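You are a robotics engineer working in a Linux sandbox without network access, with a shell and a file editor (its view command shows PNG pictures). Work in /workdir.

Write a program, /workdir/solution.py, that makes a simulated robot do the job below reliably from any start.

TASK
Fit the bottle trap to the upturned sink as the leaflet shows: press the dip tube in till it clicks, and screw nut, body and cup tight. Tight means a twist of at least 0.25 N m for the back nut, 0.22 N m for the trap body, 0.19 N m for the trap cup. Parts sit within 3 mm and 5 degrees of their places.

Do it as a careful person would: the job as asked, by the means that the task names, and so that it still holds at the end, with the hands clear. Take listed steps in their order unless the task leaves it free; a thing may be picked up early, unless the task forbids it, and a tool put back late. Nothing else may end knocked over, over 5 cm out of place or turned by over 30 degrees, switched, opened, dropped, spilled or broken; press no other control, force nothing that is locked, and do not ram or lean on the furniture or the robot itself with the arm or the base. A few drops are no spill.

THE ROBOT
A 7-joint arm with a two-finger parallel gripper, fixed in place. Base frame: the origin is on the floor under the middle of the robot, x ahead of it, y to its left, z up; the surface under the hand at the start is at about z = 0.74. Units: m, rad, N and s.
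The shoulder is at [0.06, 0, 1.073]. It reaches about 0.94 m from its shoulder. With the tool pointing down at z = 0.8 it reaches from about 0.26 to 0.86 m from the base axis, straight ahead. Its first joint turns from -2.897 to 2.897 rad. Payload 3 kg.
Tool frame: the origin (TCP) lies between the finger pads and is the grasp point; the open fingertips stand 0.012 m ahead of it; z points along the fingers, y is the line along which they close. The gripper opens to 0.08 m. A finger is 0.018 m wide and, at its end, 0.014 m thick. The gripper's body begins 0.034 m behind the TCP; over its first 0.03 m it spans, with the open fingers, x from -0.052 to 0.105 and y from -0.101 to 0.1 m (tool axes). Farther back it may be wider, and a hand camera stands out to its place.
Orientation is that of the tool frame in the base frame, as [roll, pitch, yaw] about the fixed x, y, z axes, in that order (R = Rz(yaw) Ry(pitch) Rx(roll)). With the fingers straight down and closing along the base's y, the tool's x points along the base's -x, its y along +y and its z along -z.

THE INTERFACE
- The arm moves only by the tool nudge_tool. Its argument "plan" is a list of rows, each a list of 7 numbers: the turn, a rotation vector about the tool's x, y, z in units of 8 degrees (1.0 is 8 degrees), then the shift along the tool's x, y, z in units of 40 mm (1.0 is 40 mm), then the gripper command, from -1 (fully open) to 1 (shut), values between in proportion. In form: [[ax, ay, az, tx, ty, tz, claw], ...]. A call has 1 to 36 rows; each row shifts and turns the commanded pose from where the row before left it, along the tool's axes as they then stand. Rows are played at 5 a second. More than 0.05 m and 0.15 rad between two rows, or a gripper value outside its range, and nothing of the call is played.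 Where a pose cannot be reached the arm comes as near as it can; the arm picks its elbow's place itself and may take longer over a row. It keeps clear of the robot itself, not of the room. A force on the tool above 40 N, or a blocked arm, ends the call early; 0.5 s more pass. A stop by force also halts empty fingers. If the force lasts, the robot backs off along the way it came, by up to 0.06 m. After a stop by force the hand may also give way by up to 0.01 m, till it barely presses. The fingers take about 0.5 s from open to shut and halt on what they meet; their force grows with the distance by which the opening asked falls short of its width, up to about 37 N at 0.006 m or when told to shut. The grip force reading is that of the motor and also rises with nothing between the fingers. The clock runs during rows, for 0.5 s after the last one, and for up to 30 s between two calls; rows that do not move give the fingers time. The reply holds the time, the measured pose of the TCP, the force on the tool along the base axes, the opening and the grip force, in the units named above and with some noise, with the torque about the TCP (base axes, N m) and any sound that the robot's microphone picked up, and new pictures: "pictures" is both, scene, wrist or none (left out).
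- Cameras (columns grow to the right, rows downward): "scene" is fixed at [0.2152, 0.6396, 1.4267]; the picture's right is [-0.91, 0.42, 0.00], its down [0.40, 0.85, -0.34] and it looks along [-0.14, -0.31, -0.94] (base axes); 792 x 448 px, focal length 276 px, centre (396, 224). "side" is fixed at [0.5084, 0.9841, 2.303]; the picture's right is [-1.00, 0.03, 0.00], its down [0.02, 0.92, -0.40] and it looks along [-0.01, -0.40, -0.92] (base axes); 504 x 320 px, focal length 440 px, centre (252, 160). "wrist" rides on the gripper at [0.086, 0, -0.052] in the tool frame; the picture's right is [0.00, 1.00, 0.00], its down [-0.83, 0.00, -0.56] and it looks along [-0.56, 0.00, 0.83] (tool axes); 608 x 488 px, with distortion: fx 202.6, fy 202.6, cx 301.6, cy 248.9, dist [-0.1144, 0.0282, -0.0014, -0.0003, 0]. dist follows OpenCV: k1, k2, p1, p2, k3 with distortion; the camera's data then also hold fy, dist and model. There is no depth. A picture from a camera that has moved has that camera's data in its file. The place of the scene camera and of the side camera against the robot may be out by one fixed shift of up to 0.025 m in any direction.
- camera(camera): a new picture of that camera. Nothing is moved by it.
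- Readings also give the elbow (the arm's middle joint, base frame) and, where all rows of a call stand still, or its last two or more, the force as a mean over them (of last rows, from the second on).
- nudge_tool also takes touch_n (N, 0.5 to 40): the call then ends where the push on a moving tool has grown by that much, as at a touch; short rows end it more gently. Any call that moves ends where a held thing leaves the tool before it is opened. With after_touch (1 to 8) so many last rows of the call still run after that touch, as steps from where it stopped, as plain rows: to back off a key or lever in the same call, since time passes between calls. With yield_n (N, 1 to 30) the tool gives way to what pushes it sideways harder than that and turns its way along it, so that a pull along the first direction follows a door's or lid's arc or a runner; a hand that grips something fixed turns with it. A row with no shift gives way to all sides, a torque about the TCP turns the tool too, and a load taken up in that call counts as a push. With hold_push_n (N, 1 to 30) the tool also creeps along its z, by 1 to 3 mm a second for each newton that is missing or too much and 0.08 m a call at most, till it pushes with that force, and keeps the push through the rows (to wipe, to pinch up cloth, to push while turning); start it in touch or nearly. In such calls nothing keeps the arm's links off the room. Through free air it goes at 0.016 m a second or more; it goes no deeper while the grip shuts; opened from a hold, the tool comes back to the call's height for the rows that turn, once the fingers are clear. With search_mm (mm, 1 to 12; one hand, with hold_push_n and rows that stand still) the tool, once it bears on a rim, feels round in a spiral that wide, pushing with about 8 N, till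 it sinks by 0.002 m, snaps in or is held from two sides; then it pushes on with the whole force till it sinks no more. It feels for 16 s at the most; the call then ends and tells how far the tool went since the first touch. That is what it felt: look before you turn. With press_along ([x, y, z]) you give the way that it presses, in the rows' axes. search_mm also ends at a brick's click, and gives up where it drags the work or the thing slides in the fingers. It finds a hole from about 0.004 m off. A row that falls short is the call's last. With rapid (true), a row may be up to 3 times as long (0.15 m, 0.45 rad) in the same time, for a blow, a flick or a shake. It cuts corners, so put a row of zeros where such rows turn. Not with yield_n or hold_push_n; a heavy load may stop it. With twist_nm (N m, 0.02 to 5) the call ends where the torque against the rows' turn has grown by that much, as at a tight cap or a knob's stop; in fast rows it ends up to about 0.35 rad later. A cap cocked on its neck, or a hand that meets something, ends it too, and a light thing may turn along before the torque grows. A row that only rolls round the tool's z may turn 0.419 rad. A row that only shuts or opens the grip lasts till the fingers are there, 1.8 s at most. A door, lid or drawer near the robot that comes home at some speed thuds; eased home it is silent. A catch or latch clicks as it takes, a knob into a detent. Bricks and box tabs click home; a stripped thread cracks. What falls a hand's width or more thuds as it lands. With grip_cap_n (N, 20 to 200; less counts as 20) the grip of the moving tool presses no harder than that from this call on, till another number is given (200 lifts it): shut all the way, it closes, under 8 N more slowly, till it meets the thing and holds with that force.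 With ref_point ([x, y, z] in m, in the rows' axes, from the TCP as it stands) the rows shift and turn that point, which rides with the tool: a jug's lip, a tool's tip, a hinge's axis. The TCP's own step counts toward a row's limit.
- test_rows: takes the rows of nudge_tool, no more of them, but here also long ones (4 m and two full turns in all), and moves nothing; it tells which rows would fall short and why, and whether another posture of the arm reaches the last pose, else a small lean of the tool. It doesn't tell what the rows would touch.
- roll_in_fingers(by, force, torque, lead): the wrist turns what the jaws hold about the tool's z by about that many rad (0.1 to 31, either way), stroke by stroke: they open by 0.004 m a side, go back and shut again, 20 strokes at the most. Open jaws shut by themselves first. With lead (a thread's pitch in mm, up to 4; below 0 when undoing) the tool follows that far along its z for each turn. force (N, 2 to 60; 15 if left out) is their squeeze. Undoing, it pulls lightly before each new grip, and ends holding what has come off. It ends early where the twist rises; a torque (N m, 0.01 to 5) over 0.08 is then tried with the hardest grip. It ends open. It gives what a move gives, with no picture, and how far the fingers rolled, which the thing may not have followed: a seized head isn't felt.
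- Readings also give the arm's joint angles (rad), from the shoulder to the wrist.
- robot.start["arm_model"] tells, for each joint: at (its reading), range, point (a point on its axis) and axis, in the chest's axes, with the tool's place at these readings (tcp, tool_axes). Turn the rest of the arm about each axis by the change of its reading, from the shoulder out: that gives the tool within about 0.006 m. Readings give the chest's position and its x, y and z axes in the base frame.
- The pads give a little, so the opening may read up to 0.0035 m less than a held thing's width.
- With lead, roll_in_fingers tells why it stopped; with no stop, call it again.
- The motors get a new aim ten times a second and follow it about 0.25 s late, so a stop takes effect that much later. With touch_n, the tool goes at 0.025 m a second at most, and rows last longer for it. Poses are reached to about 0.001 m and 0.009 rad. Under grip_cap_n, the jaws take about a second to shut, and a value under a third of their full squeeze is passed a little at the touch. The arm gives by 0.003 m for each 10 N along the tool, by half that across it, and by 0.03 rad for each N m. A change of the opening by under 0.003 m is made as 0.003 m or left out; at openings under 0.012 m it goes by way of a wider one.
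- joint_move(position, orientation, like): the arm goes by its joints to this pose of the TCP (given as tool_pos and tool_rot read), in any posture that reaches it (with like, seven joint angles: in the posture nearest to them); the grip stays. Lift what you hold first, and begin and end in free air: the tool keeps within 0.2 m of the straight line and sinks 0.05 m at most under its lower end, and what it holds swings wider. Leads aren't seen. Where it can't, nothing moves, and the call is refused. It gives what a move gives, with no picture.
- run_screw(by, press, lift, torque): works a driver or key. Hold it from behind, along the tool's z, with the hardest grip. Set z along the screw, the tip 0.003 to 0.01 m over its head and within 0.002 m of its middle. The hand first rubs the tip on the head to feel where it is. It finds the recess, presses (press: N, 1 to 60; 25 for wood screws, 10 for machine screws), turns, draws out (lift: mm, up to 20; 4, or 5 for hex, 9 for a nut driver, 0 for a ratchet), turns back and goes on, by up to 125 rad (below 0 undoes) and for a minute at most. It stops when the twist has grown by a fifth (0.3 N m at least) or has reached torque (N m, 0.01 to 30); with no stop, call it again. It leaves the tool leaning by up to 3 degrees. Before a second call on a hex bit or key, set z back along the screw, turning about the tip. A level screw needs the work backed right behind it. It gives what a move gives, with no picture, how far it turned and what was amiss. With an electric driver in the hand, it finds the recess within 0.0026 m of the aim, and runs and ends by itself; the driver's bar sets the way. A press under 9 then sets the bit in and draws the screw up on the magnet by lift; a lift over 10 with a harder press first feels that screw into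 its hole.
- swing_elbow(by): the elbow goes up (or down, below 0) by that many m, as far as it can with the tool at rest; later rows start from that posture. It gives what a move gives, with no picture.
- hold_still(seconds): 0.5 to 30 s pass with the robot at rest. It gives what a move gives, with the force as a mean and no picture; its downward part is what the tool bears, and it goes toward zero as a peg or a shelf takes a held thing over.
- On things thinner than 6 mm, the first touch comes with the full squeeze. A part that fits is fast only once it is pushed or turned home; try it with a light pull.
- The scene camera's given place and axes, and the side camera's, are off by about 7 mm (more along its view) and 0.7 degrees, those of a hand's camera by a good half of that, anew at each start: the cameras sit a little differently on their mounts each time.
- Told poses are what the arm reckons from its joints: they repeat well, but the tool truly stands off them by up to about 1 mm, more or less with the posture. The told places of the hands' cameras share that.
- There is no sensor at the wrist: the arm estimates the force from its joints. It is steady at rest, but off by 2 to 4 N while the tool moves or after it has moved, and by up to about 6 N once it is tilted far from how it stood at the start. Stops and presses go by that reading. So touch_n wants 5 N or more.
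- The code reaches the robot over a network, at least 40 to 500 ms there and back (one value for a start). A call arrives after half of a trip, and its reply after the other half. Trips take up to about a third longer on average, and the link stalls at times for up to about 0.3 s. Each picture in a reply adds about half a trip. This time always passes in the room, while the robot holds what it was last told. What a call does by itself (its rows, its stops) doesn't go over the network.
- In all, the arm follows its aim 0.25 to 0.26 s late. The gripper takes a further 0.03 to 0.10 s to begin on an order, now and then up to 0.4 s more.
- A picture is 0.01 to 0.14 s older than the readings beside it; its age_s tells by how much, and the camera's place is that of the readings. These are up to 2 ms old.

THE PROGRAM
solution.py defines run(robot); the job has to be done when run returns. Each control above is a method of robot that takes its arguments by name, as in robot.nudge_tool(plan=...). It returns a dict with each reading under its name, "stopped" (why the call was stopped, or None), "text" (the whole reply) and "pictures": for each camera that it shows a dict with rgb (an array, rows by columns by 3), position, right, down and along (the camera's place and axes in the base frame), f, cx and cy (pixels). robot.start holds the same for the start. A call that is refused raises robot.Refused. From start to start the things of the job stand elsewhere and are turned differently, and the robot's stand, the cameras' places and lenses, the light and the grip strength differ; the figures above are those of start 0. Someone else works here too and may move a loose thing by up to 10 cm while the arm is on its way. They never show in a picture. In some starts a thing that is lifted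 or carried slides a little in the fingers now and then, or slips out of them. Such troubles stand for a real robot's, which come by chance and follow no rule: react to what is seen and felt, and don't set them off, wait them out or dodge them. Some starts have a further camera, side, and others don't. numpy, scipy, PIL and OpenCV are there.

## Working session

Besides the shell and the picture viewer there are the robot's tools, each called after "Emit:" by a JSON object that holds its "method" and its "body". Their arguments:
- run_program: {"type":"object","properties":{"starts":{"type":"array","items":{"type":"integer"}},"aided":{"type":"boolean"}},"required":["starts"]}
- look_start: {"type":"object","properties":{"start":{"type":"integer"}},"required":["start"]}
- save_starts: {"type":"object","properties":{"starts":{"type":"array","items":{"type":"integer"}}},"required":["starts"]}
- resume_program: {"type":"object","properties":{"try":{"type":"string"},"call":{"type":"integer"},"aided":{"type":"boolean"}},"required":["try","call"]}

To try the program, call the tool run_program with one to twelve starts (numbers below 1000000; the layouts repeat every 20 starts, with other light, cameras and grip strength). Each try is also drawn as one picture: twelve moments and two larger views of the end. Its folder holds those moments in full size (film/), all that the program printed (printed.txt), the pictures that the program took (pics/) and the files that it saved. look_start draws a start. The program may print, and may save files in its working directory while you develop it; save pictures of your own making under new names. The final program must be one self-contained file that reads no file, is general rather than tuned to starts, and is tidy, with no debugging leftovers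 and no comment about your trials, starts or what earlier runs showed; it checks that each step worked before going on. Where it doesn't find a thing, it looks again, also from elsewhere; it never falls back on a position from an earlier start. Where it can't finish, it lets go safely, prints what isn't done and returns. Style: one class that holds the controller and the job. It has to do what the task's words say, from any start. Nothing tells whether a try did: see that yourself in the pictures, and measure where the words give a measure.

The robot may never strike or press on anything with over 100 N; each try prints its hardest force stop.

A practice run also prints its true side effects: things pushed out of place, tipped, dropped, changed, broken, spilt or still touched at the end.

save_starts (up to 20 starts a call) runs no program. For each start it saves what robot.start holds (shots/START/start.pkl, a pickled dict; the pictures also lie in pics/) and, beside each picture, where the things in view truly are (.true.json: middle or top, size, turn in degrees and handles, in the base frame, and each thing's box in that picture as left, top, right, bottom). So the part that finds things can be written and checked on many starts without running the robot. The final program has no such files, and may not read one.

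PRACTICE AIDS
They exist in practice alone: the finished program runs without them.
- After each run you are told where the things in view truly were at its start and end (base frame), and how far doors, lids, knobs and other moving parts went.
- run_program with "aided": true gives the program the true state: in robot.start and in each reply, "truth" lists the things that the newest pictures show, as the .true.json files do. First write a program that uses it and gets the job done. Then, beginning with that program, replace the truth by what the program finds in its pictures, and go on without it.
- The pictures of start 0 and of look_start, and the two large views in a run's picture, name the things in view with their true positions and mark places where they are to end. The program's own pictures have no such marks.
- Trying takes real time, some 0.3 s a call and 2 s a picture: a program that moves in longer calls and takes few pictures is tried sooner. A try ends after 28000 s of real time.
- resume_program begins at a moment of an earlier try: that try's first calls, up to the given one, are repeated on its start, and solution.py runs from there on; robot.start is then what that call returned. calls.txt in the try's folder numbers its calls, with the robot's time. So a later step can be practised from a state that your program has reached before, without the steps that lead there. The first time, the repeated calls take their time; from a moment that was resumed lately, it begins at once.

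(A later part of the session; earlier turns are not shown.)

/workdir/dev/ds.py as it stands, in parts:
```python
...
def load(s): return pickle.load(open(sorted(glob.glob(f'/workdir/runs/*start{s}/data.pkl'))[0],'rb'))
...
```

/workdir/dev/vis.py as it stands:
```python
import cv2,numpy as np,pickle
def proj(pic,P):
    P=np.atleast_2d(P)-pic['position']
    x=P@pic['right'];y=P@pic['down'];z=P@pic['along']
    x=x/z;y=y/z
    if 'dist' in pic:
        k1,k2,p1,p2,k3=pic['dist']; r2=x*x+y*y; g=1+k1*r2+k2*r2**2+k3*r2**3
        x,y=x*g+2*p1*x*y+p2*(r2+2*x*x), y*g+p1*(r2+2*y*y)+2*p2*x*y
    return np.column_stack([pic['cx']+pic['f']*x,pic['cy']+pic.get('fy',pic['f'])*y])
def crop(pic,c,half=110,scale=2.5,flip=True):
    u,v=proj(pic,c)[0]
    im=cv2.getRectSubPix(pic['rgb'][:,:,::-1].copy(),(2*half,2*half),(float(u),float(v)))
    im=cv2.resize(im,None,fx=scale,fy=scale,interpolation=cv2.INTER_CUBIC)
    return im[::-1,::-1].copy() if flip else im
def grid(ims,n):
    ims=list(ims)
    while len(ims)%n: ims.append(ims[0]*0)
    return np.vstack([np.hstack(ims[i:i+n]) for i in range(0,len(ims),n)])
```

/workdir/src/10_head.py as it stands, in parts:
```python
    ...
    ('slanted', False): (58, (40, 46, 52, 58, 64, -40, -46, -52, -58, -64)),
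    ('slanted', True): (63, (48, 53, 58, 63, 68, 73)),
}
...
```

```bash
cd /workdir; cat src/50_arm.py src/60_looking.py
```

```text
    # ------------------------------------------------------------------ arm and hand

    def chain(self, postures):
        """The tool's places and axes, and the joints' points and axes, for rows of joint angles."""
        R, t = np.tile(np.eye(3), (len(postures), 1, 1)), np.zeros((len(postures), 3))
        points, ways = [], []
        for point, axis, change in zip(self.joint_points, self.joint_axes, (postures - self.joint_zero).T):
            points.append(R @ point + t)
            ways.append(R @ axis)
            R = R @ turn(change[:, None] * axis)
            t = points[-1] - R @ point
        return R @ self.tool_zero[:3, 3] + t, R @ self.tool_zero[:3, :3], np.stack(points, 1), np.stack(ways, 1)

    def solve(self, T, postures):
        """Draws rows of joint angles toward a tool pose; returns those that get there."""
        for _ in range(36):
            p, R, points, ways = self.chain(postures)
            error = np.hstack([T[:3, 3] - p, 0.3 * turn_of(T[:3, :3] @ R.transpose(0, 2, 1))])
            if np.abs(error).max() < 1e-4:
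                break
            J = np.concatenate([np.cross(ways, p[:, None] - points), 0.3 * ways], 2)
            step = (J @ np.linalg.solve(J.transpose(0, 2, 1) @ J + 4e-4 * np.eye(6), error[..., None]))[..., 0]
            step /= np.maximum(np.abs(step).max(1, keepdims=True) / 0.4, 1)
            postures = np.clip(postures + step, np.maximum(self.joint_low + 0.1, [-9, -9, -9, 0.62, -9, -9, -9]),
                               self.joint_high - 0.1)
        return postures[np.linalg.norm(error, axis=1) < 0.5 * MM]

    def strain(self, postures):
        """Small for postures that are far from the joints' ends and have the elbow up."""
        share = (2 * postures - self.joint_low - self.joint_high) / (self.joint_high - self.joint_low)
        return (share ** 6).sum(-1) + 0.3 * postures[..., 2] ** 2 + 0.05 * postures[..., 4] ** 2

    def posture(self, T):
        """The easiest joint angles for a tool pose that keep the arm off things, or None."""
        if np.linalg.norm(place(T, -0.2 * Z) - self.joint_points[1]) > 0.83:
            return None
        facing = bearing(T[:3, 3] - self.joint_points[0])
        postures = self.solve(T, np.array([(facing, 0.5, 0, 1.9, fifth, 0.7, seventh)
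                                           for fifth in (-1.2, 0, 1.2) for seventh in (-2.8, -0.8, 1.2)]))
        postures = [q for q in postures[np.argsort(self.strain(postures))] if self.arm_room(q[None]) > 0]
        return postures[0] if postures else None

    def arm_room(self, postures):
        """The least gap between the wrist or forearm and the things."""
        _, _, points, ways = self.chain(postures)
        flange, wrist, elbow = points[:, 6], points[:, 5], points[:, 3]
        balls = [flange - ways[:, 6] * back for back in (0.02, 0.07, 0.12)]
        balls += [wrist + (elbow - wrist) * share for share in (0, 0.2, 0.4, 0.6)]
        return self.gap(np.array(balls), self.others(self.held), 0.1).min() - 0.075

    def room(self, T, opening, ignore=(), load=None):
        """The least gap (up to 40 mm) between the things and the hand at a tool pose, with a part in it if given."""
        points, need = hand_skin(opening)
        names = self.others(self.held, *ignore)
        gap = (self.gap(place(T, points), names, 0.045) - need).min()
        if load is not None:
            gap = min(gap, self.gap(place(T @ load, self.shapes[self.held].skin[::5]), names, 0.045).min())
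        return min(gap, 0.04)

    def call(self, control, **arguments):
        self.reading = getattr(self.robot, control)(**arguments)
        self.sounds += str(self.reading.get('heard') or '')
        stop = self.reading['stopped']
        if stop and 'asked' not in stop:
            raise RuntimeError(stop)
        return bool(stop)

    def row(self, spin=(0, 0, 0), shift=(0, 0, 0)):
        claw = np.clip(1 - self.opening / 0.04, -1, 1)
        return [float(value) for value in (*np.divide(spin, 8 * DEG), *np.divide(shift, 40 * MM), claw)]

    def play(self, rows, **options):
        """Plays rows; returns whether a touch or twist that was asked for ended them."""
        return any(self.call('nudge_tool', plan=rows[i:i + 36], **options) for i in range(0, len(rows), 36))

    def move(self, goal, pace=40 * MM, rest=0, **options):
        """Moves the tool straight to a pose, by `pace` a row, and then waits for `rest` rows."""
        start = self.tool
        spin, shift = turn_of(start[:3, :3].T @ goal[:3, :3]), local(start, goal[:3, 3])
        count = int(max(np.linalg.norm(shift) / pace, np.linalg.norm(spin) / 0.14)) + 1
        rows = [self.row(spin / count, shift / count @ turn(spin * k / count)) for k in range(count)]
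        return self.play(rows + [self.row()] * rest, **options)

    def rise(self, height, pace=20 * MM, **options):
        return self.move(shifted(self.tool, Z * height), pace, **options)

    def align(self, goal, point=np.zeros(3)):
        """Moves to a pose and corrects until a point that rides with the tool is where that pose has it."""
        self.move(goal, 15 * MM, rest=1)
        for _ in range(3):
            miss = place(goal, point) - place(self.tool, point)
            if np.linalg.norm(miss) < 0.25 * MM:
                break
            self.move(shifted(self.tool, miss), rest=1)

    def grip(self, opening):
        self.opening = min(opening, 0.08)
        self.play([self.row()])

    def route(self, goal, height):
        """A way to a tool pose that crosses at a height: the two poses up there and the second's joint angles."""
        ends = []
        for T, q in ((self.tool, self.joints), (goal, self.posture(goal))):
            lift = max(height - T[2, 3], 0)
            tops = [shifted(T, lift * (Z - inward * heading(bearing(T[:3, 3])))) for inward in (0, 0.25, 0.6)]
            reached = [(top, self.solve(top, q[None]) if lift else q[None]) for top in tops]
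            ends += [(T, top, found[0]) for top, found in reached if len(found)][:1]
        if len(ends) < 2:
            return None
        for T, top, _ in ends:
            need = min(self.room(T, self.opening, load=self.load) - 2 * MM, 8 * MM)
            if any(self.room(shifted(T, (top - T)[:3, 3] * share), self.opening, load=self.load) < need
                   for share in np.linspace(0, 1, int((top - T)[2, 3] / 0.02) + 2)[1:]):
                return None
        (_, first, start), (_, second, end) = ends
        postures = np.linspace(start, end, int(np.abs(end - start).max() / 0.05) + 3)
        places, turns, _, _ = self.chain(postures)
        if (self.arm_room(postures) < 0.01
                or any(self.room(pose(p, R), self.opening, load=self.load) < 0.022 for p, R in zip(places, turns))):
            return None
        return first, second, postures

    def travel(self, goal):
        """Goes through free air to a tool pose, as low as the things on the way allow."""
        if self.posture(goal) is None:
            raise RuntimeError('a pose is out of reach')
        lowest = min(self.tool[2, 3], goal[2, 3])
        routes = (self.route(goal, height) for height in np.arange(lowest, 1.25, 0.03))
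        first, second, postures = next(filter(None, routes), (None, None, None))
        if first is None:
            raise RuntimeError('no free way')
        if first[2, 3] > self.tool[2, 3] + MM:
            self.move(first, 30 * MM)
        self.swing(second, postures)
        self.move(goal, 25 * MM, rest=1)

    def swing(self, goal, postures):
        """Goes by the joints along postures to a pose, in halves where the whole way is refused."""
        try:
            self.call('joint_move', position=goal[:3, 3].tolist(), like=postures[-1].tolist(),
                      orientation=Rotation.from_matrix(goal[:3, :3]).as_euler('xyz').tolist())
        except self.robot.Refused:
            if len(postures) < 5:
                self.move(goal)
                return
            middle = len(postures) // 2
            p, R, _, _ = self.chain(postures[middle:middle + 1])
            self.swing(pose(p[0], R[0]), postures[:middle + 1])
            self.swing(goal, postures[middle:])

    # ------------------------------------------------------------------ looking

    def picture(self):
        self.play([self.row()], pictures='wrist')
        return self.develop(self.reading['pictures']['wrist'])

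    @staticmethod
    def downward(facing, lean=0.0):
        """The tool pointing down with its camera looking along a bearing, leaning that way."""
        return turn(heading(facing - np.pi / 2) * lean) @ axes(-Z, -heading(facing))

    def look_from(self, target, choices):
        """A picture from the first (side, lean, distance, angle off the camera's axis) that the arm can take."""
        for side, lean, distance, off in choices:
            R = self.downward(bearing(target) + side, lean)
            sight = R @ self.mount[:3, :3] @ [0, -np.sin(off), np.cos(off)]
            T = pose(target - sight * distance - R @ self.mount[:3, 3], R)
            if self.room(T, self.opening, load=self.load) > 0.02 and self.posture(T) is not None:
                self.travel(T)
                return [self.picture()]
        return []

    def look_at(self, target, distance, sides=(0.7, -0.7), lean=0.1):
        """Pictures of a place from several sides."""
        views = []
        for side in sides if self.joints[6] < 0 else sides[::-1]:
            views += self.look_from(target, [(side * share, lean + more, distance + back, 0.17)
                                             for back in (0, 0.04, 0.1) for share in (1, 0.6, 0.3)
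                                             for more in (0, 0.2, 0.4)])
        if not views:
            raise RuntimeError('a place cannot be looked at')
        return views

    def survey(self):
        """Finds the sink, calibrates the wrist camera on it, and finds the boards, the leaflet and the parts."""
        facing = bearing(self.tool[:3, 3])
        for side in (0, -0.6, -1.2, 0.6, -1.8, 1.2):
            self.travel(pose(0.45 * heading(facing + side) + 1.2 * Z, self.downward(facing + side)))
            score, T = self.spot_sink(self.picture())
            if score > 0.45:
                break
        else:
            raise RuntimeError('the sink is not to be seen')
        self.things['sink'] = T
        facing, reach = bearing(T[:3, 3]), np.linalg.norm(T[:2, 3])
        for side, further in ((0.55, 0.08), (-0.55, 0.08), (0, -0.03)):
            self.travel(pose((reach + further) * heading(facing + side) + 1.13 * Z, self.downward(facing + side)))
            self.overview.append(self.picture())
        self.things['sink'] = self.fit('sink', T, self.overview, SLIDING, spreads=(8, 6, 4, 3, 2))
        self.spot_furniture(self.overview)

        views = self.overview[-1:]
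        for choice in ((0.3, 0.4, 0.12, -0.1), (1.5, 0.1, 0.2, 0.3), (2.9, -0.2, 0.25, 0.2), (0, 0, 0.13, 0.1),
                       (-1.5, 0.1, 0.12, 0), (-1.9, -0.3, 0.14, 0.5)):
            views += self.look_from(self.things['sink'][:3, 3] + 134 * MM * Z, [choice])
        self.things['sink'] = self.fit('sink', self.things['sink'], views, SLIDING,
                                       spreads=(8, 6, 4, 3, 2, 1.5, 1, 1), calibrate=True)

        for board, names in (('peg board', ('body', 'cup', 'tube')), ('ring board', PARTS[3::-1])):
            views = self.look_at(self.things[board][:3, 3] + 0.03 * heading(facing), 0.3, lean=0)
            self.things[board] = self.fit(board, self.things[board], views, SWIVELLING, spreads=(6, 4, 3, 2, 1, 1))
            for name in names:
                merit, T = self.seek(name, views, self.things[board][:3, 3], 0.24)
                if merit > SURE[name]:
                    self.things[name] = T

    def centre(self, name):
        return place(self.things[name], self.shapes[name].centre)

    def note_pose(self, name, T):
        """Records a loose part's pose; of the tube's two ends, the same stays its bottom."""
        if name == 'tube' and name in self.things:
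            old = self.things[name]
            if old[:3, 2] @ T[:3, 2] < 0:
                T = T @ TUBE_FLIP
            if np.linalg.norm(T[:3, 3] - old[:3, 3]) > 0.04:
                self.chamfers = [None, None]
        self.things[name] = T

    def confirm_loose(self, name, spot):
        """Looks closely for a part near a spot and at its neighbours; returns whether it is there."""
        views = self.look_at(spot, 0.2)
        merit, T = self.match(name, views, spot, 24 * MM)
        if merit < SURE[name]:
            return False
        if np.linalg.norm(place(T, self.shapes[name].centre) - spot) > 0.03:
            views += self.look_at(place(T, self.shapes[name].centre), 0.2, (0.2,))
        self.note_pose(name, self.fit(name, T, views, [3 * MM] * 3 + [0.1] * 3, self.others(name, *BOARDS),
                                      (1.5, 1, 1)))
        for other in set(PARTS) & set(self.others(name, *self.stacked)):
            if np.linalg.norm(self.centre(other) - spot) < 0.15:
                self.recheck(other, views)
        return True

    def recheck(self, name, views):
        """Follows a neighbour that may have been shifted."""
        T = self.fit(name, self.things[name], views, [3 * MM] * 3 + [0.1] * 3, self.others(name, *BOARDS), (2, 1.5, 1))
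        merit = self.merit(name, T, views)
        if merit < SURE[name]:
            old, spot = self.things[name], self.centre(name)
            del self.things[name]
            merit, T = self.seek(name, views, spot, 0.14)
            self.things[name] = old
        if merit > SURE[name]:
            self.note_pose(name, T)

    def locate(self, name):
        """Finds a loose part: where it last was, then around there, then all over the table."""
        if name in self.things and self.confirm_loose(name, self.centre(name)):
            return
        sink = self.things['sink'][:3, 3]
        regions = [self.things[board][:3, 3] for board in BOARDS][::1 if name in PARTS[:4] else -1]
        regions = [self.centre(name)] * (name in self.things) + regions + [sink]
        self.things.pop(name, None)
        if name == 'tube':
            self.chamfers = [None, None]
        for distance, sides in ((0.3, (0.7, -0.7)), (0.42, (1.5, 0, -1.5))):
            for region in regions:
                views = self.look_at(region * [1, 1, 0] + BOARD * Z, distance, sides, lean=0)
                for merit, T in self.candidates(name, views, region, 0.8 * distance)[:3]:
                    if merit > 0.7 * SURE[name] and self.confirm_loose(name, place(T, self.shapes[name].centre)):
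                        return
        raise RuntimeError(f'the {name} is not to be found')

    def shift_sink(self, T):
        change = T[:3, 3] - self.things['sink'][:3, 3]
        for name in ['sink'] + self.stacked:
            self.things[name] = shifted(self.things[name], change)

    def track_sink(self, views):
        """Follows the sink and what is on it; returns whether it is about where it was."""
        old, hiders = self.things['sink'], self.others('sink', 'leaflet', *BOARDS)
        T = self.fit('sink', old, views, SLIDING, hiders, (4, 3, 2, 1, 1))
        if self.score('sink', T, views, hiders, 0.2) < SURE['sink']:
            return False
        self.shift_sink(T)
        return True

    def locate_sink(self):
        """Finds the sink again from high up, after it has been moved."""
        for sides in ((0.6, -0.6), (1.4, 0, -1.4)):
            views = self.look_at(self.things['sink'][:3, 3] + 0.1 * Z, 0.38, sides, lean=0)
            self.shift_sink(self.sweep('sink', views, [self.things['sink']], level_grid(0.14, 4 * MM))[0])
            if self.track_sink(views):
                return
        raise RuntimeError('the sink is not to be seen')

    def check_load(self, view):
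        """Measures how the held part sits between the fingers."""
        name = self.held
        shape = f'held {name}' if f'held {name}' in self.shapes else name
        views = [SimpleNamespace(**{**vars(view), 'tool': np.eye(4)})]
        steady = self.fit(shape, self.load, views, (1 * MM, 0.1 * MM, 0.15 * MM, 0.003, 0.01, 0.02))
        score = self.score(shape, steady, views, showing=0.4)
        pitched = [pose(R=turn(Y * angle)) @ self.load for angle in np.arange(-30, 31, 3) * DEG]
        slid = [self.fit(shape, T, views, (5 * MM, 0.2 * MM, 5 * MM, 0.02, 0.1, 0.05))
                for T in [self.load] + self.sweep(shape, views, pitched, level_grid(12 * MM, MM)[:, [0, 2, 1]])[:3]]
        best, T = max(((self.score(shape, T, views, showing=0.4), T) for T in slid), key=lambda item: item[0])
        self.load = T if best > score + 0.04 else steady
        self.things[name] = view.tool @ self.load
        if max(best, score) < SURE[name] or self.colour_share(name, self.load, views) < 0.3:
            raise RuntimeError(f'the {name} is not in the hand')
```

```bash
cd /workdir; cat src/70_handling.py
```

```text
    # ------------------------------------------------------------------ picking and putting down

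    @staticmethod
    def grasp(yaw, slant, height, back=0.0):
        """A tool pose in a part's frame: closing along `yaw`, slanted from the part's axis, at a height on it."""
        R = turn(heading(yaw) * slant) @ axes(-Z, heading(yaw + np.pi / 2))
        return pose(height * Z - back * R[:, 2], R)

    def grasps(self, name, T, kind):
        """Grasps of a kind on a part at pose T, as (cost, grasp, width), the cheapest first.

        'axial' is from the part's top, 'slanted' is on its top end from aside, 'across' is square to its axis.
        """
        width, _, lows = GRIPS[name]
        level = bearing(np.cross(Z, T[2, :3]))
        yaws = np.arange(6) * np.pi / 3 if name == 'nut' else level + np.arange(0, 360, 5 if len(lows) > 1 else 10) * DEG
        if kind == 'across':
            spots = ACROSS.get(name, [(self.shapes[name].centre[2] / MM, width)])
            choices = [(0.3 * i + abs(angle - 90) / 40, slant, height, across)
                       for i, (height, across) in enumerate(spots) for angle in range(50, 131, 10)
                       for slant in (angle, -angle)]
        else:
            best, slants = SLANTS[kind, name == 'tube']
            choices = [(i + abs(abs(slant) - best) / 12, slant,
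                        low + 12 * np.cos(slant * DEG) + 9 * abs(np.sin(slant * DEG)), width)
                       for i, low in enumerate(lows) for slant in slants]
        found = []
        for cost, slant, height, width in choices:
            for yaw in yaws:
                for back in (0, 3, 6) if abs(slant) > 32 else (0,):
                    G = self.grasp(yaw, slant * DEG, height * MM, back * MM)
                    R = T[:3, :3] @ G[:3, :3]
                    if R[2, 2] < -np.cos(52 * DEG):
                        found.append((cost + 0.08 * back + 3 * abs(R[2, 1]) * (abs(slant) > 32), G, width * MM))
        return sorted(found, key=lambda item: item[0])

    def crowding(self, name, T, width, opening):
        """A cost for how close the hand comes to things on its way into a grasp; infinite if it would touch."""
        cost = 0
        for back, gape, ignore in ((0, opening, ()), (0, max(width - 8 * MM, 0), (name,)), (12 * MM, opening, ()),
                                   (24 * MM, opening, ()), (APPROACH, opening, ())):
            points, need = hand_skin(gape)
            gaps = self.gap(place(T, points - back * Z), self.others(self.held, *ignore), 0.012) - need
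            if gaps.min() < 0.4 * MM:
                return np.inf
            cost += (np.maximum(1 - gaps / (6 * MM), 0) ** 2).sum() / 12
        return cost

    def plan_grasp(self, name, kind):
        """The best grasp of a kind on a part where it is: (cost, grasp, width, opening), or None."""
        T, best, least = self.things[name], None, np.inf
        for cost, G, width in self.grasps(name, T, kind):
            if cost > least - 0.15:
                break
            crowding, opening = min((self.crowding(name, T @ G, width, width + 2 * slack), width + 2 * slack)
                                    for slack in (8 * MM, 4.5 * MM))
            if cost + crowding < least - 0.15:
                posture = self.posture(T @ G)
                if posture is not None and self.posture(T @ G @ pose(-APPROACH * Z)) is not None:
                    total = cost + crowding + self.strain(posture)
                    if total < least:
                        best, least = (total, G, width, opening), total
        return best

    def pick(self, name, plan):
        """Takes a part by a planned grasp, lifts it clear and sees that it is in the hand."""
        _, G, width, opening = plan
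        self.grip(opening)
        self.travel(self.things[name] @ G @ pose(-APPROACH * Z))
        views, hiders = [self.picture()], self.others(name, *BOARDS)
        T = self.fit(name, self.things[name], views, (1.5 * MM, 1.5 * MM, 0.1 * MM, 0.002, 0.002, 0.005), hiders)
        if (self.merit(name, T, views, 0.15) < 0.8 * SURE[name]
                or np.linalg.norm((T - self.things[name])[:3, 3]) > 5 * MM):
            raise RuntimeError(f'the {name} is not where it was')
        self.things[name] = T
        goal = T @ G
        if self.move(goal @ pose(-4 * MM * Z), 3 * MM, touch_n=8) or self.move(goal, MM, touch_n=8):
            if local(self.tool, goal[:3, 3])[2] > 2 * MM:
                self.move(goal @ pose(-APPROACH * Z), 10 * MM)
                raise RuntimeError(f'the fingers met something beside the {name}')
            self.move(self.tool @ pose(-1.5 * MM * Z))
        self.grip(GRIPS[name][1] * MM)
        if name not in SOFT and not -6 * MM < self.reading['opening'] - width < 5 * MM:
            self.grip(opening)
            raise RuntimeError(f'the fingers missed the {name}')
        self.held, self.load = name, np.linalg.inv(G)
        self.load[[0, 2], 3] = (np.linalg.inv(self.tool) @ T)[[0, 2], 3]
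        self.rise(max(TABLE + (HEIGHTS[name][0] + 20) * MM - T[2, 3], 0.02) if self.near_axis(name) else 0.04, 8 * MM)
        self.check_load(self.picture())

    def release(self, extra=12 * MM):
        self.things[self.held] = self.tool @ self.load
        self.held = self.load = None
        self.grip(self.reading['opening'] + extra)

    def free_spots(self):
        """Places on the boards, the roomy and near ones first."""
        spots = np.concatenate([place(self.things[board], level_grid(75 * MM, 25 * MM) + (BOARD - TABLE) * Z)
                                for board in BOARDS])
        room = np.minimum(self.gap(spots + 0.02 * Z, self.others(self.held, *BOARDS), floor=-1), 0.11)
        cost = (-room + 0.4 * np.maximum(np.abs(np.linalg.norm(spots[:, :2], axis=1) - 0.58) - 0.08, 0)
                + 0.08 * np.linalg.norm(spots - self.tool[:3, 3], axis=1))
        return spots[np.argsort(cost)]

    def plan_rest(self):
        """The tool pose that sets the held part on a free spot: standing if it can be, or else lying."""
        name, unload, width = self.held, np.linalg.inv(self.load), self.reading['opening']
        if name != 'tube' and self.load[2, 2] < -np.cos(72 * DEG):
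            R, yaws = np.eye(3), None
        else:
            up = unit(np.cross(Z, X if name == 'body' else unload[:3, 1]))
            R, yaws = axes(up * -np.sign(up @ unload[:3, 2]), -Z).T, (0, 0.5, -0.5, 1, -1, 1.6, -1.6, 2.3, -2.3, np.pi)
        aim = R @ (unload[:3, 2] if abs((R @ unload[:3, 2])[2]) < 0.95 else -unload[:3, 0]) if yaws is None else X
        for spot in self.free_spots()[:40]:
            options = []
            for yaw in yaws or np.arange(-5, 7) * np.pi / 6:
                T = self.resting(name, turn(Z * (bearing(spot) + yaw - bearing(aim))) @ R, spot)
                skin = place(T, self.shapes[name].skin[::3]) + 6 * MM * Z
                if self.gap(skin, self.others(name), 0.01).min() > 5 * MM:
                    crowding = self.crowding(name, shifted(T, 2 * MM * Z) @ unload, width, width + 0.014)
                    posture = self.posture(T @ unload) if crowding < 3 else None
                    if posture is not None:
                        options.append((crowding + self.strain(posture) + (0.8 if yaws else 0.1) * abs(yaw), T @ unload))
            if options:
                return min(options, key=lambda item: item[0])[1]
        raise RuntimeError(f'there is no room to put the {name} down')

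    def put_down(self):
        """Sets the held part on a free spot and draws the hand back."""
        goal = self.plan_rest()
        part = goal @ self.load
        self.travel(shifted(goal, 0.03 * Z))
        self.check_load(self.picture())
        goal = part @ np.linalg.inv(self.load)
        self.move(shifted(goal, 0.025 * Z))
        if not self.move(shifted(goal, 5 * MM * Z), 3 * MM, touch_n=7):
            self.rise(-9 * MM, MM, touch_n=6)
        self.rise(MM)
        self.release()
        self.move(self.tool @ pose(-APPROACH * Z), 8 * MM)

    def bare_spots(self):
        """Places where the overview shows nothing but wood, the near ones first."""
        cells, tint, seen = self.chart(self.overview, self.things['sink'][:3, 3], 0.66, TABLE)
        wood = ndimage.binary_closing(seen & (tint[..., 1] - tint[..., 2] > 0.2), iterations=2)
        room = ndimage.distance_transform_edt(wood)[::8, ::8] * 3 * MM
        cells = cells[::8, ::8]
        cost = 0.15 * np.linalg.norm(cells - self.tool[:3, 3], axis=-1) - np.minimum(room, 0.07)
        return cells[room > 0.035][np.argsort(cost[room > 0.035])]

    def chamfer(self, view):
        """Near 1 if the held tube's bottom end shows chamfered against the wood, near 0 if it shows square."""
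        hand = SimpleNamespace(**{**vars(view), 'tool': np.linalg.inv(self.load)})
        corner = np.round(self.project(hand, 3 * MM * Z)).astype(int) - 48
        patch = cv2.getRectSubPix(view.warmth, (97, 97), tuple(corner + 48.0)).ravel()
        v, u = np.mgrid[-48:49, -48:49].reshape(2, -1) / 48

        def silhouette(outline, blur, change):
            rings = np.array([(r + change[2]) * heading(a) + z * Z for r, z in outline for a in np.arange(72) * 5 * DEG])
            hull = cv2.convexHull(((self.project(hand, rings * MM) + change[:2] - corner + 0.5) * 8 - 0.5).astype(np.float32))
            fine = cv2.fillConvexPoly(np.zeros((776, 776), np.uint8), np.round(hull * 16).astype(np.int32), 255, shift=4)
            return cv2.GaussianBlur(cv2.resize(fine / 255.0, (97, 97), interpolation=cv2.INTER_AREA), (0, 0), blur).ravel()

        square, cut, fits = ((13, 0), (13, 50)), ((11.5, 0), (13, 1.5), (13, 50)), []
        for blur in (0.7, 1.0, 1.4, 2.0, 2.8):
            change = np.zeros(3)
            for _ in range(4):
                plain, other = silhouette(square, blur, change), silhouette(cut, blur, change)
                slopes = [silhouette(square, blur, change + step) - silhouette(square, blur, change - step)
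                          for step in np.eye(3) / 2]
                rows = np.column_stack([plain, other - plain, *slopes, np.ones_like(u), u, v, plain * u, plain * v])
                rim = ndimage.gaussian_filter((plain * (1 - plain)).reshape(97, 97), 2).ravel() > 0.004
                weights = np.linalg.lstsq(rows[rim], patch[rim], rcond=None)[0]
                change += np.clip(weights[2:5] / weights[0], -1.5, 1.5)
            fits.append((np.std(rows[rim] @ weights - patch[rim]), weights[1] / weights[0]))
        return min(fits)[1]

    def measure_chamfer(self):
        """Holds the tube's bottom end over bare wood and measures its chamfer."""
        end, eye = self.load[:3, 3], self.mount[:3, 3]
        level = axes(eye - end, self.load[:3, 2]).T
        for spot in self.bare_spots()[:60:3]:
            for yaw in (0, 0.8, -0.8, 1.6, -1.6):
                R = turn(Z * (bearing(spot) + np.pi + yaw)) @ level
                T = pose(spot + 0.11 * Z - R @ end, R)
                if self.room(T, self.opening, load=self.load) > 0.025 and self.posture(T) is not None:
                    self.travel(T)
                    view = self.picture()
                    self.check_load(view)
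                    return self.chamfer(view)
        raise RuntimeError('there is no bare wood to see the tube against')

    def flip_tube(self):
        """Takes the tube's other end for its bottom."""
        self.things['tube'] = self.things['tube'] @ TUBE_FLIP
        self.chamfers.reverse()
        if self.held:
            self.load = self.load @ TUBE_FLIP

    def tube_is_right(self):
        """Whether the held tube's free end is the chamfered one."""
        if self.chamfers[0] is None:
            self.chamfers[0] = self.measure_chamfer()
        return self.chamfers[0] > (0.5 if self.chamfers[1] is None else self.chamfers[1])

    def fetch(self, name):
        """Ends with a part in the hand as it is to be fitted, standing it up or turning it round on the way."""
        for _ in range(5):
            if not (self.near_axis(name) and self.seen_on_stack(name)):
                self.locate(name)
            plan = self.plan_grasp(name, 'slanted' if name == 'tube' else 'axial')
            if name == 'tube' and self.chamfers == [None, None]:
                self.flip_tube()
                other = self.plan_grasp(name, 'slanted')
                if other and (not plan or other[0] < plan[0]):
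                    plan = other
                else:
                    self.flip_tube()
            if plan:
                self.pick(name, plan)
                if name != 'tube' or self.tube_is_right():
                    return
                self.flip_tube()
            else:
                plan = self.plan_grasp(name, 'slanted') or self.plan_grasp(name, 'across')
                if not plan:
                    raise RuntimeError(f'the {name} cannot be grasped where it lies')
                self.pick(name, plan)
            self.put_down()
        raise RuntimeError(f'the {name} does not come to lie well')
```

```bash
cd /workdir; cat src/80_job.py src/90_run.py; cat dev/off.py dev/ds.py; ls runs; ls dev
```

```text
    # ------------------------------------------------------------------ the job

    def axis(self, height=0.0):
        """The point of the stack's axis at a height (mm) over the table."""
        base = place(self.things['body'], 70 * MM * Z) if 'body' in self.done else self.things['sink'][:3, 3]
        return np.array([base[0], base[1], TABLE + height * MM])

    def near_axis(self, name):
        return name in self.things and np.linalg.norm((self.centre(name) - self.axis())[:2]) < 0.04

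    def track_stack(self, views):
        """Follows the sink and the body on it; returns whether they were still about where expected."""
        if not self.track_sink(views):
            self.locate_sink()
            return False
        if 'body' in self.done:
            self.things['body'] = self.fit('body', self.things['body'], views, (MM, MM, 0.1 * MM, 0.002, 0.002, 0.1),
                                           self.others('body', 'leaflet', *BOARDS), (2, 1.5, 1, 1))
        return True

    def seen_on_stack(self, name):
        """Looks for a part on the stack and records its pose; returns whether it is there."""
        rim, _, home = HEIGHTS[name]
        target = home + min(2 * self.shapes[name].centre[2] / MM, 70)
        views = self.look_at(self.axis(target), 0.17, lean=0.2)
        if not self.track_stack(views):
            views = self.look_at(self.axis(target), 0.17, lean=0.2)
        yaws = {'nut': np.arange(4) * 15, 'body': np.arange(24) * 15}.get(name, [0])
        leans = [heading(k * np.pi / 4) * lean * DEG for lean in (10, 22) * (name in PARTS[:4]) for k in range(8)]
        guesses = [pose(self.axis(height), turn(lean) @ turn(Z * yaw * DEG)) for yaw in yaws
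                   for lean in [0 * Z] + leans for height in np.arange(home, min(rim, home + 50) + 6, 8)]
        shifts = np.concatenate([level_grid(4 * MM, 2 * MM) + lift * MM * Z for lift in np.arange(-4, 4, 1.5)])
        hiders = self.others(name, 'leaflet', *BOARDS)
        poses = [self.fit(name, T, views, [3 * MM] * 3 + [0.1] * 3, hiders, (2, 1.5, 1, 1))
                 for T in self.sweep(name, views, guesses, shifts, hiders)[:5]]
        merit, T = max(((self.merit(name, T, views, 0.15), T) for T in poses), key=lambda item: item[0])
        if merit > SURE[name]:
            self.things[name] = T
        return merit > SURE[name]

    def inspect(self, name):
        """Whether a part is seen at home; one that is not even on its way there counts as loose again."""
        seen = self.seen_on_stack(name)
        T, tilt = self.things[name], tilt_of(self.things[name])
        rim, _, home = HEIGHTS[name]
        aside = np.linalg.norm((T[:3, 3] - self.axis())[:2])
        if name in ('seal', 'washer'):
            started = aside < 6 * MM and tilt < 40 * DEG
        else:
            started = aside < 2.5 * MM and tilt < 8 * DEG and (name == 'gasket' or T[2, 3] < self.axis(rim - 2)[2])
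        if name in self.stacked:
            self.stacked.remove(name)
        if seen and started:
            self.stacked.append(name)
        return seen and started and tilt < 5 * DEG and T[2, 3] < self.axis(home + 2.2)[2]

    def fitting_turn(self, name):
        """The turn about the axis at which the held part is best set on the stack."""
        options, unload = [], np.linalg.inv(self.load)
        for yaw in np.arange(18) * 20 * DEG:
            T = pose(self.axis(max(HEIGHTS[name][1], 112)), turn(Z * yaw)) @ unload
            room = self.room(T, self.reading['opening'] + 0.012)
            posture = self.posture(T) if room > -2 * MM else None
            if posture is not None:
                wanted = -2.4 if name in THREADED else 0
                options.append((self.strain(posture) + 0.2 * abs(posture[6] - wanted) - 50 * min(room, 0.01), yaw))
        if not options:
            raise RuntimeError(f'the {name} cannot be brought to the sink as it is held')
        return turn(Z * min(options)[1])

    def hover(self, name):
        """Brings the held part just over the stack, true to its axis; returns its turn about that axis."""
        height, R = HEIGHTS[name][0], self.fitting_turn(name)
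        self.travel(pose(self.axis(height + 30), R) @ np.linalg.inv(self.load))
        for attempt in range(5):
            view = self.picture()
            self.check_load(view)
            if not self.track_stack([view]):
                R = self.fitting_turn(name)
                self.travel(pose(self.axis(height + 30), R) @ np.linalg.inv(self.load))
                continue
            if np.linalg.norm(self.things[name][:3, 3] - self.axis(height + 9)) < 0.8 * MM:
                break
            self.align(pose(self.axis(height + 9), R) @ np.linalg.inv(self.load), self.load[:3, 3])
        return R

    def lower(self, height):
        """Lets the held part down till it touches or its bottom is at a height (mm); returns the height reached."""
        def level():
            return ((self.tool @ self.load)[2, 3] - TABLE) / MM

        self.rise((height - level()) * MM, MM, touch_n=6)
        return level()

    def set_on(self, name):
        """Sets the held part on the stack, feeling round for the way where it lands on a rim."""
        rim, entered, _ = HEIGHTS[name]
        R, unload, bottom = self.hover(name), np.linalg.inv(self.load), self.load[:3, 3]
        height = rim
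        for aside in PROBES if name not in SOFT else PROBES[:1]:
            self.align(pose(self.axis(height + 2.5) + aside, R) @ unload, bottom)
            height = self.lower(entered - 0.5 * (name in SOFT) - 3 * (name in THREADED))
            if name in SOFT or height < min(entered + 10, (rim + entered) / 2) or name == 'washer' and height < rim - 8:
                break
            self.rise(3.5 * MM)
        else:
            self.rise((rim + 15 - height) * MM, 5 * MM)
            raise RuntimeError(f'the {name} does not find its way')
        self.stacked.append(name)
        if name in THREADED and self.tool[2, 2] < -np.cos(2 * DEG):
            self.held = None
            return
        self.rise(0.7 * MM)
        self.release(20 * MM if name in SOFT else 10 * MM)
        self.move(self.tool @ pose(-APPROACH * Z), 8 * MM)

    def stand_over(self, height, opening, facing):
        """Brings the tool upright over the stack, its fingertips at a height (mm), true to the axis."""
        self.grip(opening)
        for _ in range(3):
            self.travel(pose(self.axis(height + 12), self.downward(facing)))
            if self.track_stack([self.picture()]):
                break
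        self.align(pose(self.axis(height + 12), self.downward(facing)))

    def comb(self, name):
        """Strokes a ring that hangs on the tail down with the fingertips, one of them over its high side."""
        outward = bearing(self.axis())
        facing = outward + (bearing(self.things[name][:3, 2]) - outward) % np.pi - np.pi / 2
        self.stand_over(HEIGHTS[name][0] + 18, 47 * MM, facing)
        self.move(shifted(self.tool, Z * (self.axis(HEIGHTS[name][2] + 20)[2] - self.tool[2, 3])), 1.5 * MM, touch_n=7)
        self.rise(self.axis(160)[2] - self.tool[2, 3], 8 * MM)
        return True

    def press(self, name):
        """Presses the gasket or the tube home with the fingertips; for the tube, returns whether it is fast."""
        top = (place(self.things[name], 2 * self.shapes[name].centre)[2] - TABLE) / MM
        self.stand_over(top + 10, 24 * MM if name == 'gasket' else 12 * MM, bearing(self.axis()))
        self.rise(-20 * MM, MM, touch_n=6)
        for force in (15, 30):
            self.play([self.row()] * 14, hold_push_n=force)
            if self.clicked():
                break
        if name == 'tube' and not self.clicked():
            self.rise(-2 * MM, 0.25 * MM, rest=3)
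        self.rise(0.03, 8 * MM)
        return name == 'gasket' or self.clicked() or self.resists_pull()

    def clicked(self):
        return 'snap' in self.sounds or 'click' in self.sounds

    def resists_pull(self):
        """Tries the tube with a light pull."""
        self.grip(44 * MM)
        self.align(pose(self.axis(HEIGHTS['tube'][2] + 94), self.tool[:3, :3]))
        self.grip(0)
        fast = self.rise(8 * MM, 0.5 * MM, touch_n=6)
        self.grip(44 * MM)
        self.rise(0.03, 8 * MM)
        return fast

    def roll(self, angle, pace, **options):
        count = int(abs(angle) / pace) + 1
        return self.play([self.row()] * 2 * bool(options) + [self.row(Z * angle / count)] * count, **options)

    def regrip(self, name):
        """Takes a threaded part anew from above, with the wrist wound back."""
        width, _, (low,) = GRIPS[name]
        T, height = self.things[name], (low + 12) * MM
        if self.load is None:
            top = (T[2, 3] - TABLE + 2 * self.shapes[name].centre[2]) / MM
            self.stand_over(max(top, 134) + 10, (width + 18) * MM, bearing(self.axis()) + 2.6)
            T = self.things[name]
        self.grip((width + 18) * MM)
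        angle = -2.6 - self.joints[6]
        if name == 'nut':
            angle += (bearing(T[:3, :3].T @ self.tool[:3, 1]) - angle + np.pi / 6) % (np.pi / 3) - np.pi / 6
        self.roll(angle, 0.4)
        goal = pose(self.axis() * [1, 1, 0] + Z * (max(T[2, 3], self.axis(HEIGHTS[name][2])[2]) + height),
                    axes(-Z, self.tool[:3, 0]))
        if self.tool[2, 3] > goal[2, 3] + 5 * MM and self.move(goal, 3 * MM, touch_n=8):
            raise RuntimeError(f'the fingers met the {name}')
        self.align(goal)
        self.grip(0)
        self.load = np.linalg.inv(self.tool) @ T

    def tighten(self, name):
        """Turns on in small steps, pressing the sink down; returns whether the twist has risen well over what is asked."""
        twists = []
        while len(twists) < 28:
            if self.joints[6] > 1.9:
                self.ease(name, 18 * bool(twists))
                self.regrip(name)
            self.play([self.row(0.03 * Z)] + [self.row()] * 3, hold_push_n=18)
            twists.append(self.reading['ft_torque'][2])
            if twists[-1] > 0.8 or sum(twists[-2:]) > 1.1 or len(twists) > 6 and sum(twists[-6:]) < 0.7:
                break
        self.ease(name, 18)
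        return twists[-1] > 0.8 or sum(twists[-2:]) > 1.1 or np.mean(twists[-6:]) > 0.38

    def ease(self, name, push):
        """Takes the push off a part that has been turned, and notes where it now is."""
        self.things[name] = self.tool @ self.load
        self.rise(0.3 * MM * push)

    def screw(self, name):
        """Screws a part down stroke by stroke; returns whether it came tight."""
        tight = False
        for stroke in range(12):
            if stroke or self.load is None or self.joints[6] > 0:
                self.regrip(name)
            stopped = self.roll(min(STROKE, 1.75 - self.joints[6]), 0.128, hold_push_n=14, twist_nm=0.38)
            self.ease(name, 0 if stopped else 14)
            down = self.things[name][2, 3] < self.axis(HEIGHTS[name][2] + 2.5)[2]
            if down and (stopped or stroke > 8):
                tight = self.tighten(name)
                if tight:
                    break
            elif stopped:
                self.roll(-0.8, 0.128)
                self.ease(name, 0)
        self.load = None
        self.grip((GRIPS[name][0] + 18) * MM)
        self.rise(0.04, 8 * MM)
        return tight

    def install(self, name):
        """Fits one part, and tries again from a fresh look where something goes wrong."""
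        drive = self.screw if name in THREADED else self.comb if name in ('seal', 'washer') else self.press
        for attempt in range(9):
            try:
                if name in self.stacked:
                    self.inspect(name)
                if name not in self.stacked:
                    self.fetch(name)
                    self.sounds = ''
                    self.set_on(name)
                    if name in ('seal', 'washer', 'gasket') and self.inspect(name) and name != 'gasket':
                        return
                if name in self.stacked:
                    firm = drive(name)
                    if self.inspect(name):
                        if firm:
                            return
                        if name == 'tube':
                            self.stacked.remove(name)
                            self.chamfers = [-np.inf, 0]
            except (RuntimeError, self.robot.Refused) as trouble:
                print(f'{name}: {trouble}')
                self.let_go()
        raise RuntimeError(f'the {name} could not be fitted')

    def let_go(self):
        """Puts down what the hand holds, opens it and lifts it clear."""
        if self.held and (self.held in SOFT or self.reading['opening'] > self.opening + 3 * MM):
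            try:
                self.put_down()
            except (RuntimeError, self.robot.Refused) as trouble:
                print(f'{self.held}: {trouble}')
        self.held = self.load = None
        try:
            self.grip(self.reading['opening'] + 14 * MM)
            self.rise(0.04, 8 * MM)
        except (RuntimeError, self.robot.Refused) as trouble:
            print(trouble)

    def run(self):
        try:
            self.survey()
            for name in PARTS:
                self.install(name)
                self.done.append(name)
                print(f'{name}: fitted')
            self.rise(0.06)
        except (RuntimeError, self.robot.Refused) as trouble:
            print(f'Stopped: {trouble}. Not done: {", ".join(name for name in PARTS if name not in self.done)}.')
            self.let_go()


def run(robot):
    TrapFitter(robot).run()
import sys,glob,pickle,time; sys.path.insert(0,'/workdir/dev')
from ds import load,truths,grid
exec(''.join(open(f).read() for f in sorted(glob.glob('/workdir/src/[1-8]*.py'))))
np.set_printoptions(precision=2,suppress=True,linewidth=200)
NAMES={'sink':'upturned steel sink','seal':'rubber seal','washer':'plastic washer','nut':'back nut','gasket':'stepped gasket','body':'trap body','tube':'dip tube','cup':'trap cup','leaflet':'leaflet'}
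_sh=build_shapes(); build_shapes=lambda:_sh
def setup(s):
    d=load(s); st=pickle.load(open(f'/workdir/shots/{s%20}/start.pkl','rb'))
    f=TrapFitter(SimpleNamespace(start=st))
    Ms=[np.linalg.inv(pose(x['p'],x['R']))@f.camera_pose(x['pic']) for x in d]
    f.told_mount=pose(np.median([m[:3,3] for m in Ms],0),turn(np.median([turn_of(m[:3,:3]) for m in Ms],0))); f.mount=f.told_mount.copy()
    V={}
    for x in d:
        v=f.develop(x['pic']); v.rgb=x['pic']['rgb']; v.truth={t['name']:t for t in x['truth']}; V.setdefault(x['tag'],[]).append(v)
    return f,V,d
def overlay(f,v,name,T,half=60,scale=3,hiders=(),gamma=0.75,draw=True):
    c=f.project(v,place(T,f.shapes[name].centre)); c=np.round(c)
    im=cv2.getRectSubPix(v.rgb[:,:,::-1].copy(),(2*half+1,2*half+1),(float(c[0]),float(c[1])))
    im=(255*(cv2.resize(im,None,fx=scale,fy=scale,interpolation=cv2.INTER_CUBIC)/255.)**gamma).astype('uint8')
    p,t,o,_=f.contour(v,name,T,hiders)
    for q,oo in zip((f.project(v,p)-c+half+0.5)*scale-0.5,o):
        if draw: cv2.circle(im,(int(q[0]*16),int(q[1]*16)),14,(0,255,0) if oo else (0,255,255),-1,cv2.LINE_AA,4)
    return im[::-1,::-1].copy()
import sys,glob,pickle,numpy as np,cv2; sys.path.insert(0,'/workdir/dev')
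from vis import *
np.set_printoptions(precision=3,suppress=True,linewidth=200)
def load(s): return pickle.load(open(sorted(glob.glob(f'/workdir/runs/*start{s}/data.pkl'))[0],'rb'))
def truths(d):
    T={};B={}
    for x in d:
        for t in x['truth']:
            if t['name']=='parts board': B[t['centre'][2]]=t
            else: T[t['name']]=t
    return T,B
002_start1
003_start11
004_start4
005_start13
006_start13
007_start13
008_start13
009_start13
010_start13
011_start13
012_start13
013_start13
014_start13
015_start13
016_start13
017_start13
018_start13
019_start13
020_start13
021_start13
022_start13
023_start13
024_start13
025_start13
026_start20
026_start23
027_start21
027_start22
027_start24
027_start25
027_start26
027_start27
027_start28
027_start29
027_start30
028_start31
028_start32
028_start33
028_start34
028_start35
028_start36
028_start37
028_start38
028_start39
a.png
b.png
base.py
body.png
cal1.py
cal4.npy
collect.py
cup.png
ds.py
e1.py
e10.py
e11.py
e12.py
e13.py
e14.py
e15.py
e16.py
e17.py
e2.py
e3.py
e4.py
e5.py
e6.py
e7.py
e8.py
e9.py
gasket.png
kin.py
lay.py
leaf0.png
leaf1.png
leaf2.png
leaf3.png
leaf4.png
leaf5.png
leaf6.png
leaf7.png
leaf8.png
m.py
nut.png
off.py
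p.sh
parts.png
rect.py
res.pkl
scene0.png
scene12.png
scene18.png
scene6.png
seal.png
sink.png
t1.py
t2.py
t3.py
t4.py
t5.py
t6.py
t7.py
t8.py
tube.png
vis.py
washer.png
wrist0.png
wrist1.png
```

View /workdir/start0/pics/000_scene.png

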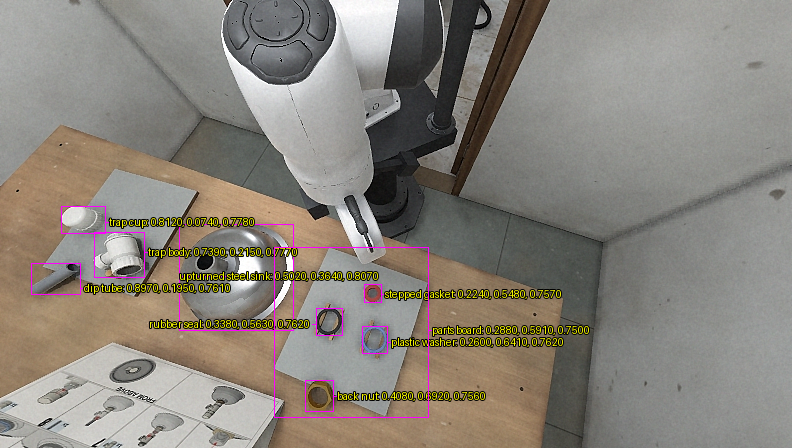

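```bash
cd /workdir; sed -i "s/('slanted', True): (63, (48, 53, 58, 63, 68, 73)),/('slanted', True): (63, (-48, -53, -58, -63, -68, -73)),/" src/10_head.py
python -c "
import pickle,numpy as np
r=pickle.load(open('dev/res.pkl','rb'))
print(r.keys()); print(r[20].keys()); print(r[20])
"
cat dev/t8.py | head -30
```

```text
dict_keys([20, 21, 22, 23, 24, 25, 26, 27, 28, 29, 30, 31, 32, 33, 34, 35, 36, 37, 38, 39])
dict_keys(['mount', 'sink', 'seal', 'seal_t', 'washer', 'washer_t', 'gasket', 'gasket_t', 'nut', 'nut_t', 'body', 'body_t', 'tube', 'tube_t', 'cup', 'cup_t', 'ring board', 'peg board'])
{'mount': array([[-0.00277161, -0.82742677, -0.5615668 ,  0.0904536 ],
       [ 0.99998013, -0.00547247,  0.00312788, -0.00606892],
       [-0.00566125, -0.56154697,  0.8274255 , -0.04981151],
       [ 0.        ,  0.        ,  0.        ,  1.        ]]), 'sink': array([[ 1.00000000e+00, -5.40785488e-10,  5.76685865e-08,
         5.01774738e-01],
       [ 5.40782981e-10,  1.00000000e+00,  4.34745427e-08,
         3.62571610e-01],
       [-5.76685865e-08, -4.34745427e-08,  1.00000000e+00,
         7.40000145e-01],
       [ 0.00000000e+00,  0.00000000e+00,  0.00000000e+00,
         1.00000000e+00]]), 'seal': array([[ 0.7099448 ,  0.7037728 ,  0.02611949,  0.3371435 ],
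       [-0.70425294,  0.70958282,  0.02280404,  0.56183338],
       [-0.00248508, -0.03458433,  0.99939869,  0.75935072],
       [ 0.        ,  0.        ,  0.        ,  1.        ]]), 'seal_t': {'name': 'rubber seal', 'centre': [0.338, 0.563, 0.762], 'size': [0.058, 0.058, 0.005], 'yaw': -45.0, 'tilt': 0, 'foot_top_z': [0.76, 0.765]}, 'washer': array([[ 6.97263422e-01,  7.16710324e-01,  1.22487800e-02,
         2.59353495e-01],
       [-7.16814957e-01,  6.97156979e-01,  1.21845310e-02,
         6.39411657e-01],
       [ 1.93456728e-04, -1.72759365e-02,  9.99850741e-01,
         7.59500529e-01],
       [ 0.00000000e+00,  0.00000000e+00,  0.00000000e+00,
         1.00000000e+00]]), 'washer_t': {'name': 'plastic washer', 'centre': [0.26, 0.641, 0.762], 'size': [0.056, 0.056, 0.004], 'yaw': -45.0, 'tilt': 0, 'foot_top_z': [0.76, 0.764]}, 'gasket': array([[ 0.707683  , -0.70650829,  0.00555041,  0.22333758],
       [ 0.70629678,  0.70762934,  0.02013886,  0.54646053],
       [-0.01815591, -0.01033169,  0.99978179,  0.75224073],
       [ 0.        ,  0.        ,  0.        ,  1.        ]]), 'gasket_t': {'name': 'stepped gasket', 'centre': [0.224, 0.548, 0.757], 'size': [0.04, 0.04, 0.011], 'yaw': 44.0, 'tilt': 0, 'foot_top_z': [0.752, 0.763]}, 'nut': array([[ 0.47171539,  0.84568801,  0.24959243,  0.40546791],
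       [-0.87415828,  0.4114601 ,  0.25796876,  0.68848127],
       [ 0.11546377, -0.33987113,  0.93335724,  0.74945645],
       [ 0.        ,  0.        ,  0.        ,  1.        ]]), 'nut_t': {'name': 'back nut', 'centre': [0.408, 0.692, 0.756], 'size': [0.056, 0.059, 0.014], 'yaw': -62.0, 'tilt': 19, 'foot_top_z': [0.737, 0.775]}, 'body': array([[ 0.98135734,  0.16091183,  0.10509594,  0.71975255],
       [ 0.10046017,  0.0367019 , -0.99426391,  0.25948349],
       [-0.16384604,  0.98628614,  0.01985245,  0.77872057],
       [ 0.        ,  0.        ,  0.        ,  1.        ]]), 'body_t': {'name': 'trap body', 'centre': [0.739, 0.215, 0.777], 'size': [0.084, 0.057, 0.096], 'yaw': 6.0, 'tilt': 89, 'foot_top_z': [0.742, 0.813]}, 'tube': array([[ 0.72268819,  0.10326565,  0.68341641,  0.86215813],
       [-0.69114686,  0.09917429,  0.71587742,  0.16074626],
       [ 0.0061482 , -0.98969726,  0.14304382,  0.75498375],
       [ 0.        ,  0.        ,  0.        ,  1.        ]]), 'tube_t': {'name': 'dip tube', 'centre': [0.897, 0.195, 0.761], 'size': [0.026, 0.026, 0.098], 'yaw': -46.0, 'tilt': 80, 'foot_top_z': [0.737, 0.785]}, 'cup': array([[-0.84726518, -0.53112688, -0.00677888,  0.81187367],
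       [ 0.53116576, -0.847241  , -0.00675492,  0.07234568],
       [-0.00215563, -0.00932392,  0.99995421,  0.75227049],
       [ 0.        ,  0.        ,  0.        ,  1.        ]]), 'cup_t': {'name': 'trap cup', 'centre': [0.812, 0.074, 0.778], 'size': [0.058, 0.058, 0.053], 'yaw': 148.0, 'tilt': 0, 'foot_top_z': [0.752, 0.805]}, 'ring board': array([[ 7.10261435e-01,  7.03937990e-01, -1.48199427e-08,
         2.88123505e-01],
       [-7.03937990e-01,  7.10261435e-01,  1.40387669e-08,
         5.90115885e-01],
       [ 2.04084552e-08,  4.61125962e-10,  1.00000000e+00,
         7.39998939e-01],
       [ 0.00000000e+00,  0.00000000e+00,  0.00000000e+00,
         1.00000000e+00]]), 'peg board': array([[ 7.57700684e-01,  6.52602232e-01, -1.39290415e-08,
         7.41749416e-01],
       [-6.52602232e-01,  7.57700684e-01, -2.81053072e-09,
         1.17943285e-01],
       [ 8.71988565e-09,  1.12196646e-08,  1.00000000e+00,
         7.39998988e-01],
       [ 0.00000000e+00,  0.00000000e+00,  0.00000000e+00,
         1.00000000e+00]])}
exec(open('/workdir/dev/off.py').read())
RES=pickle.load(open('dev/res.pkl','rb')); ims=[]
for s in (20,22,27,35,28,30,33,38):
    f,V,d=setup(s); T,B=truths(d); f.mount=RES[s]['mount']; t=T['leaflet']; L=pose([*t['centre'][:2],TABLE],turn(Z*t['yaw']*DEG))
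    Q=f.fit('leaflet',L,V['over']+V['first'],[0.01,0.01,0.005,0.1,0.1,0.02],spreads=(6,4,3,2,1.5,1,1)); D=np.linalg.inv(L)@Q
    print(D[:3,3]*1000,turn_of(D[:3,:3])/DEG,f.score('leaflet',L,V['over']),f.score('leaflet',Q,V['over']))
    ims.append(overlay(f,V['over'][s%2],'leaflet',Q,half=130,scale=1.5))
cv2.imwrite('dev/a.png',grid(ims,4))
```

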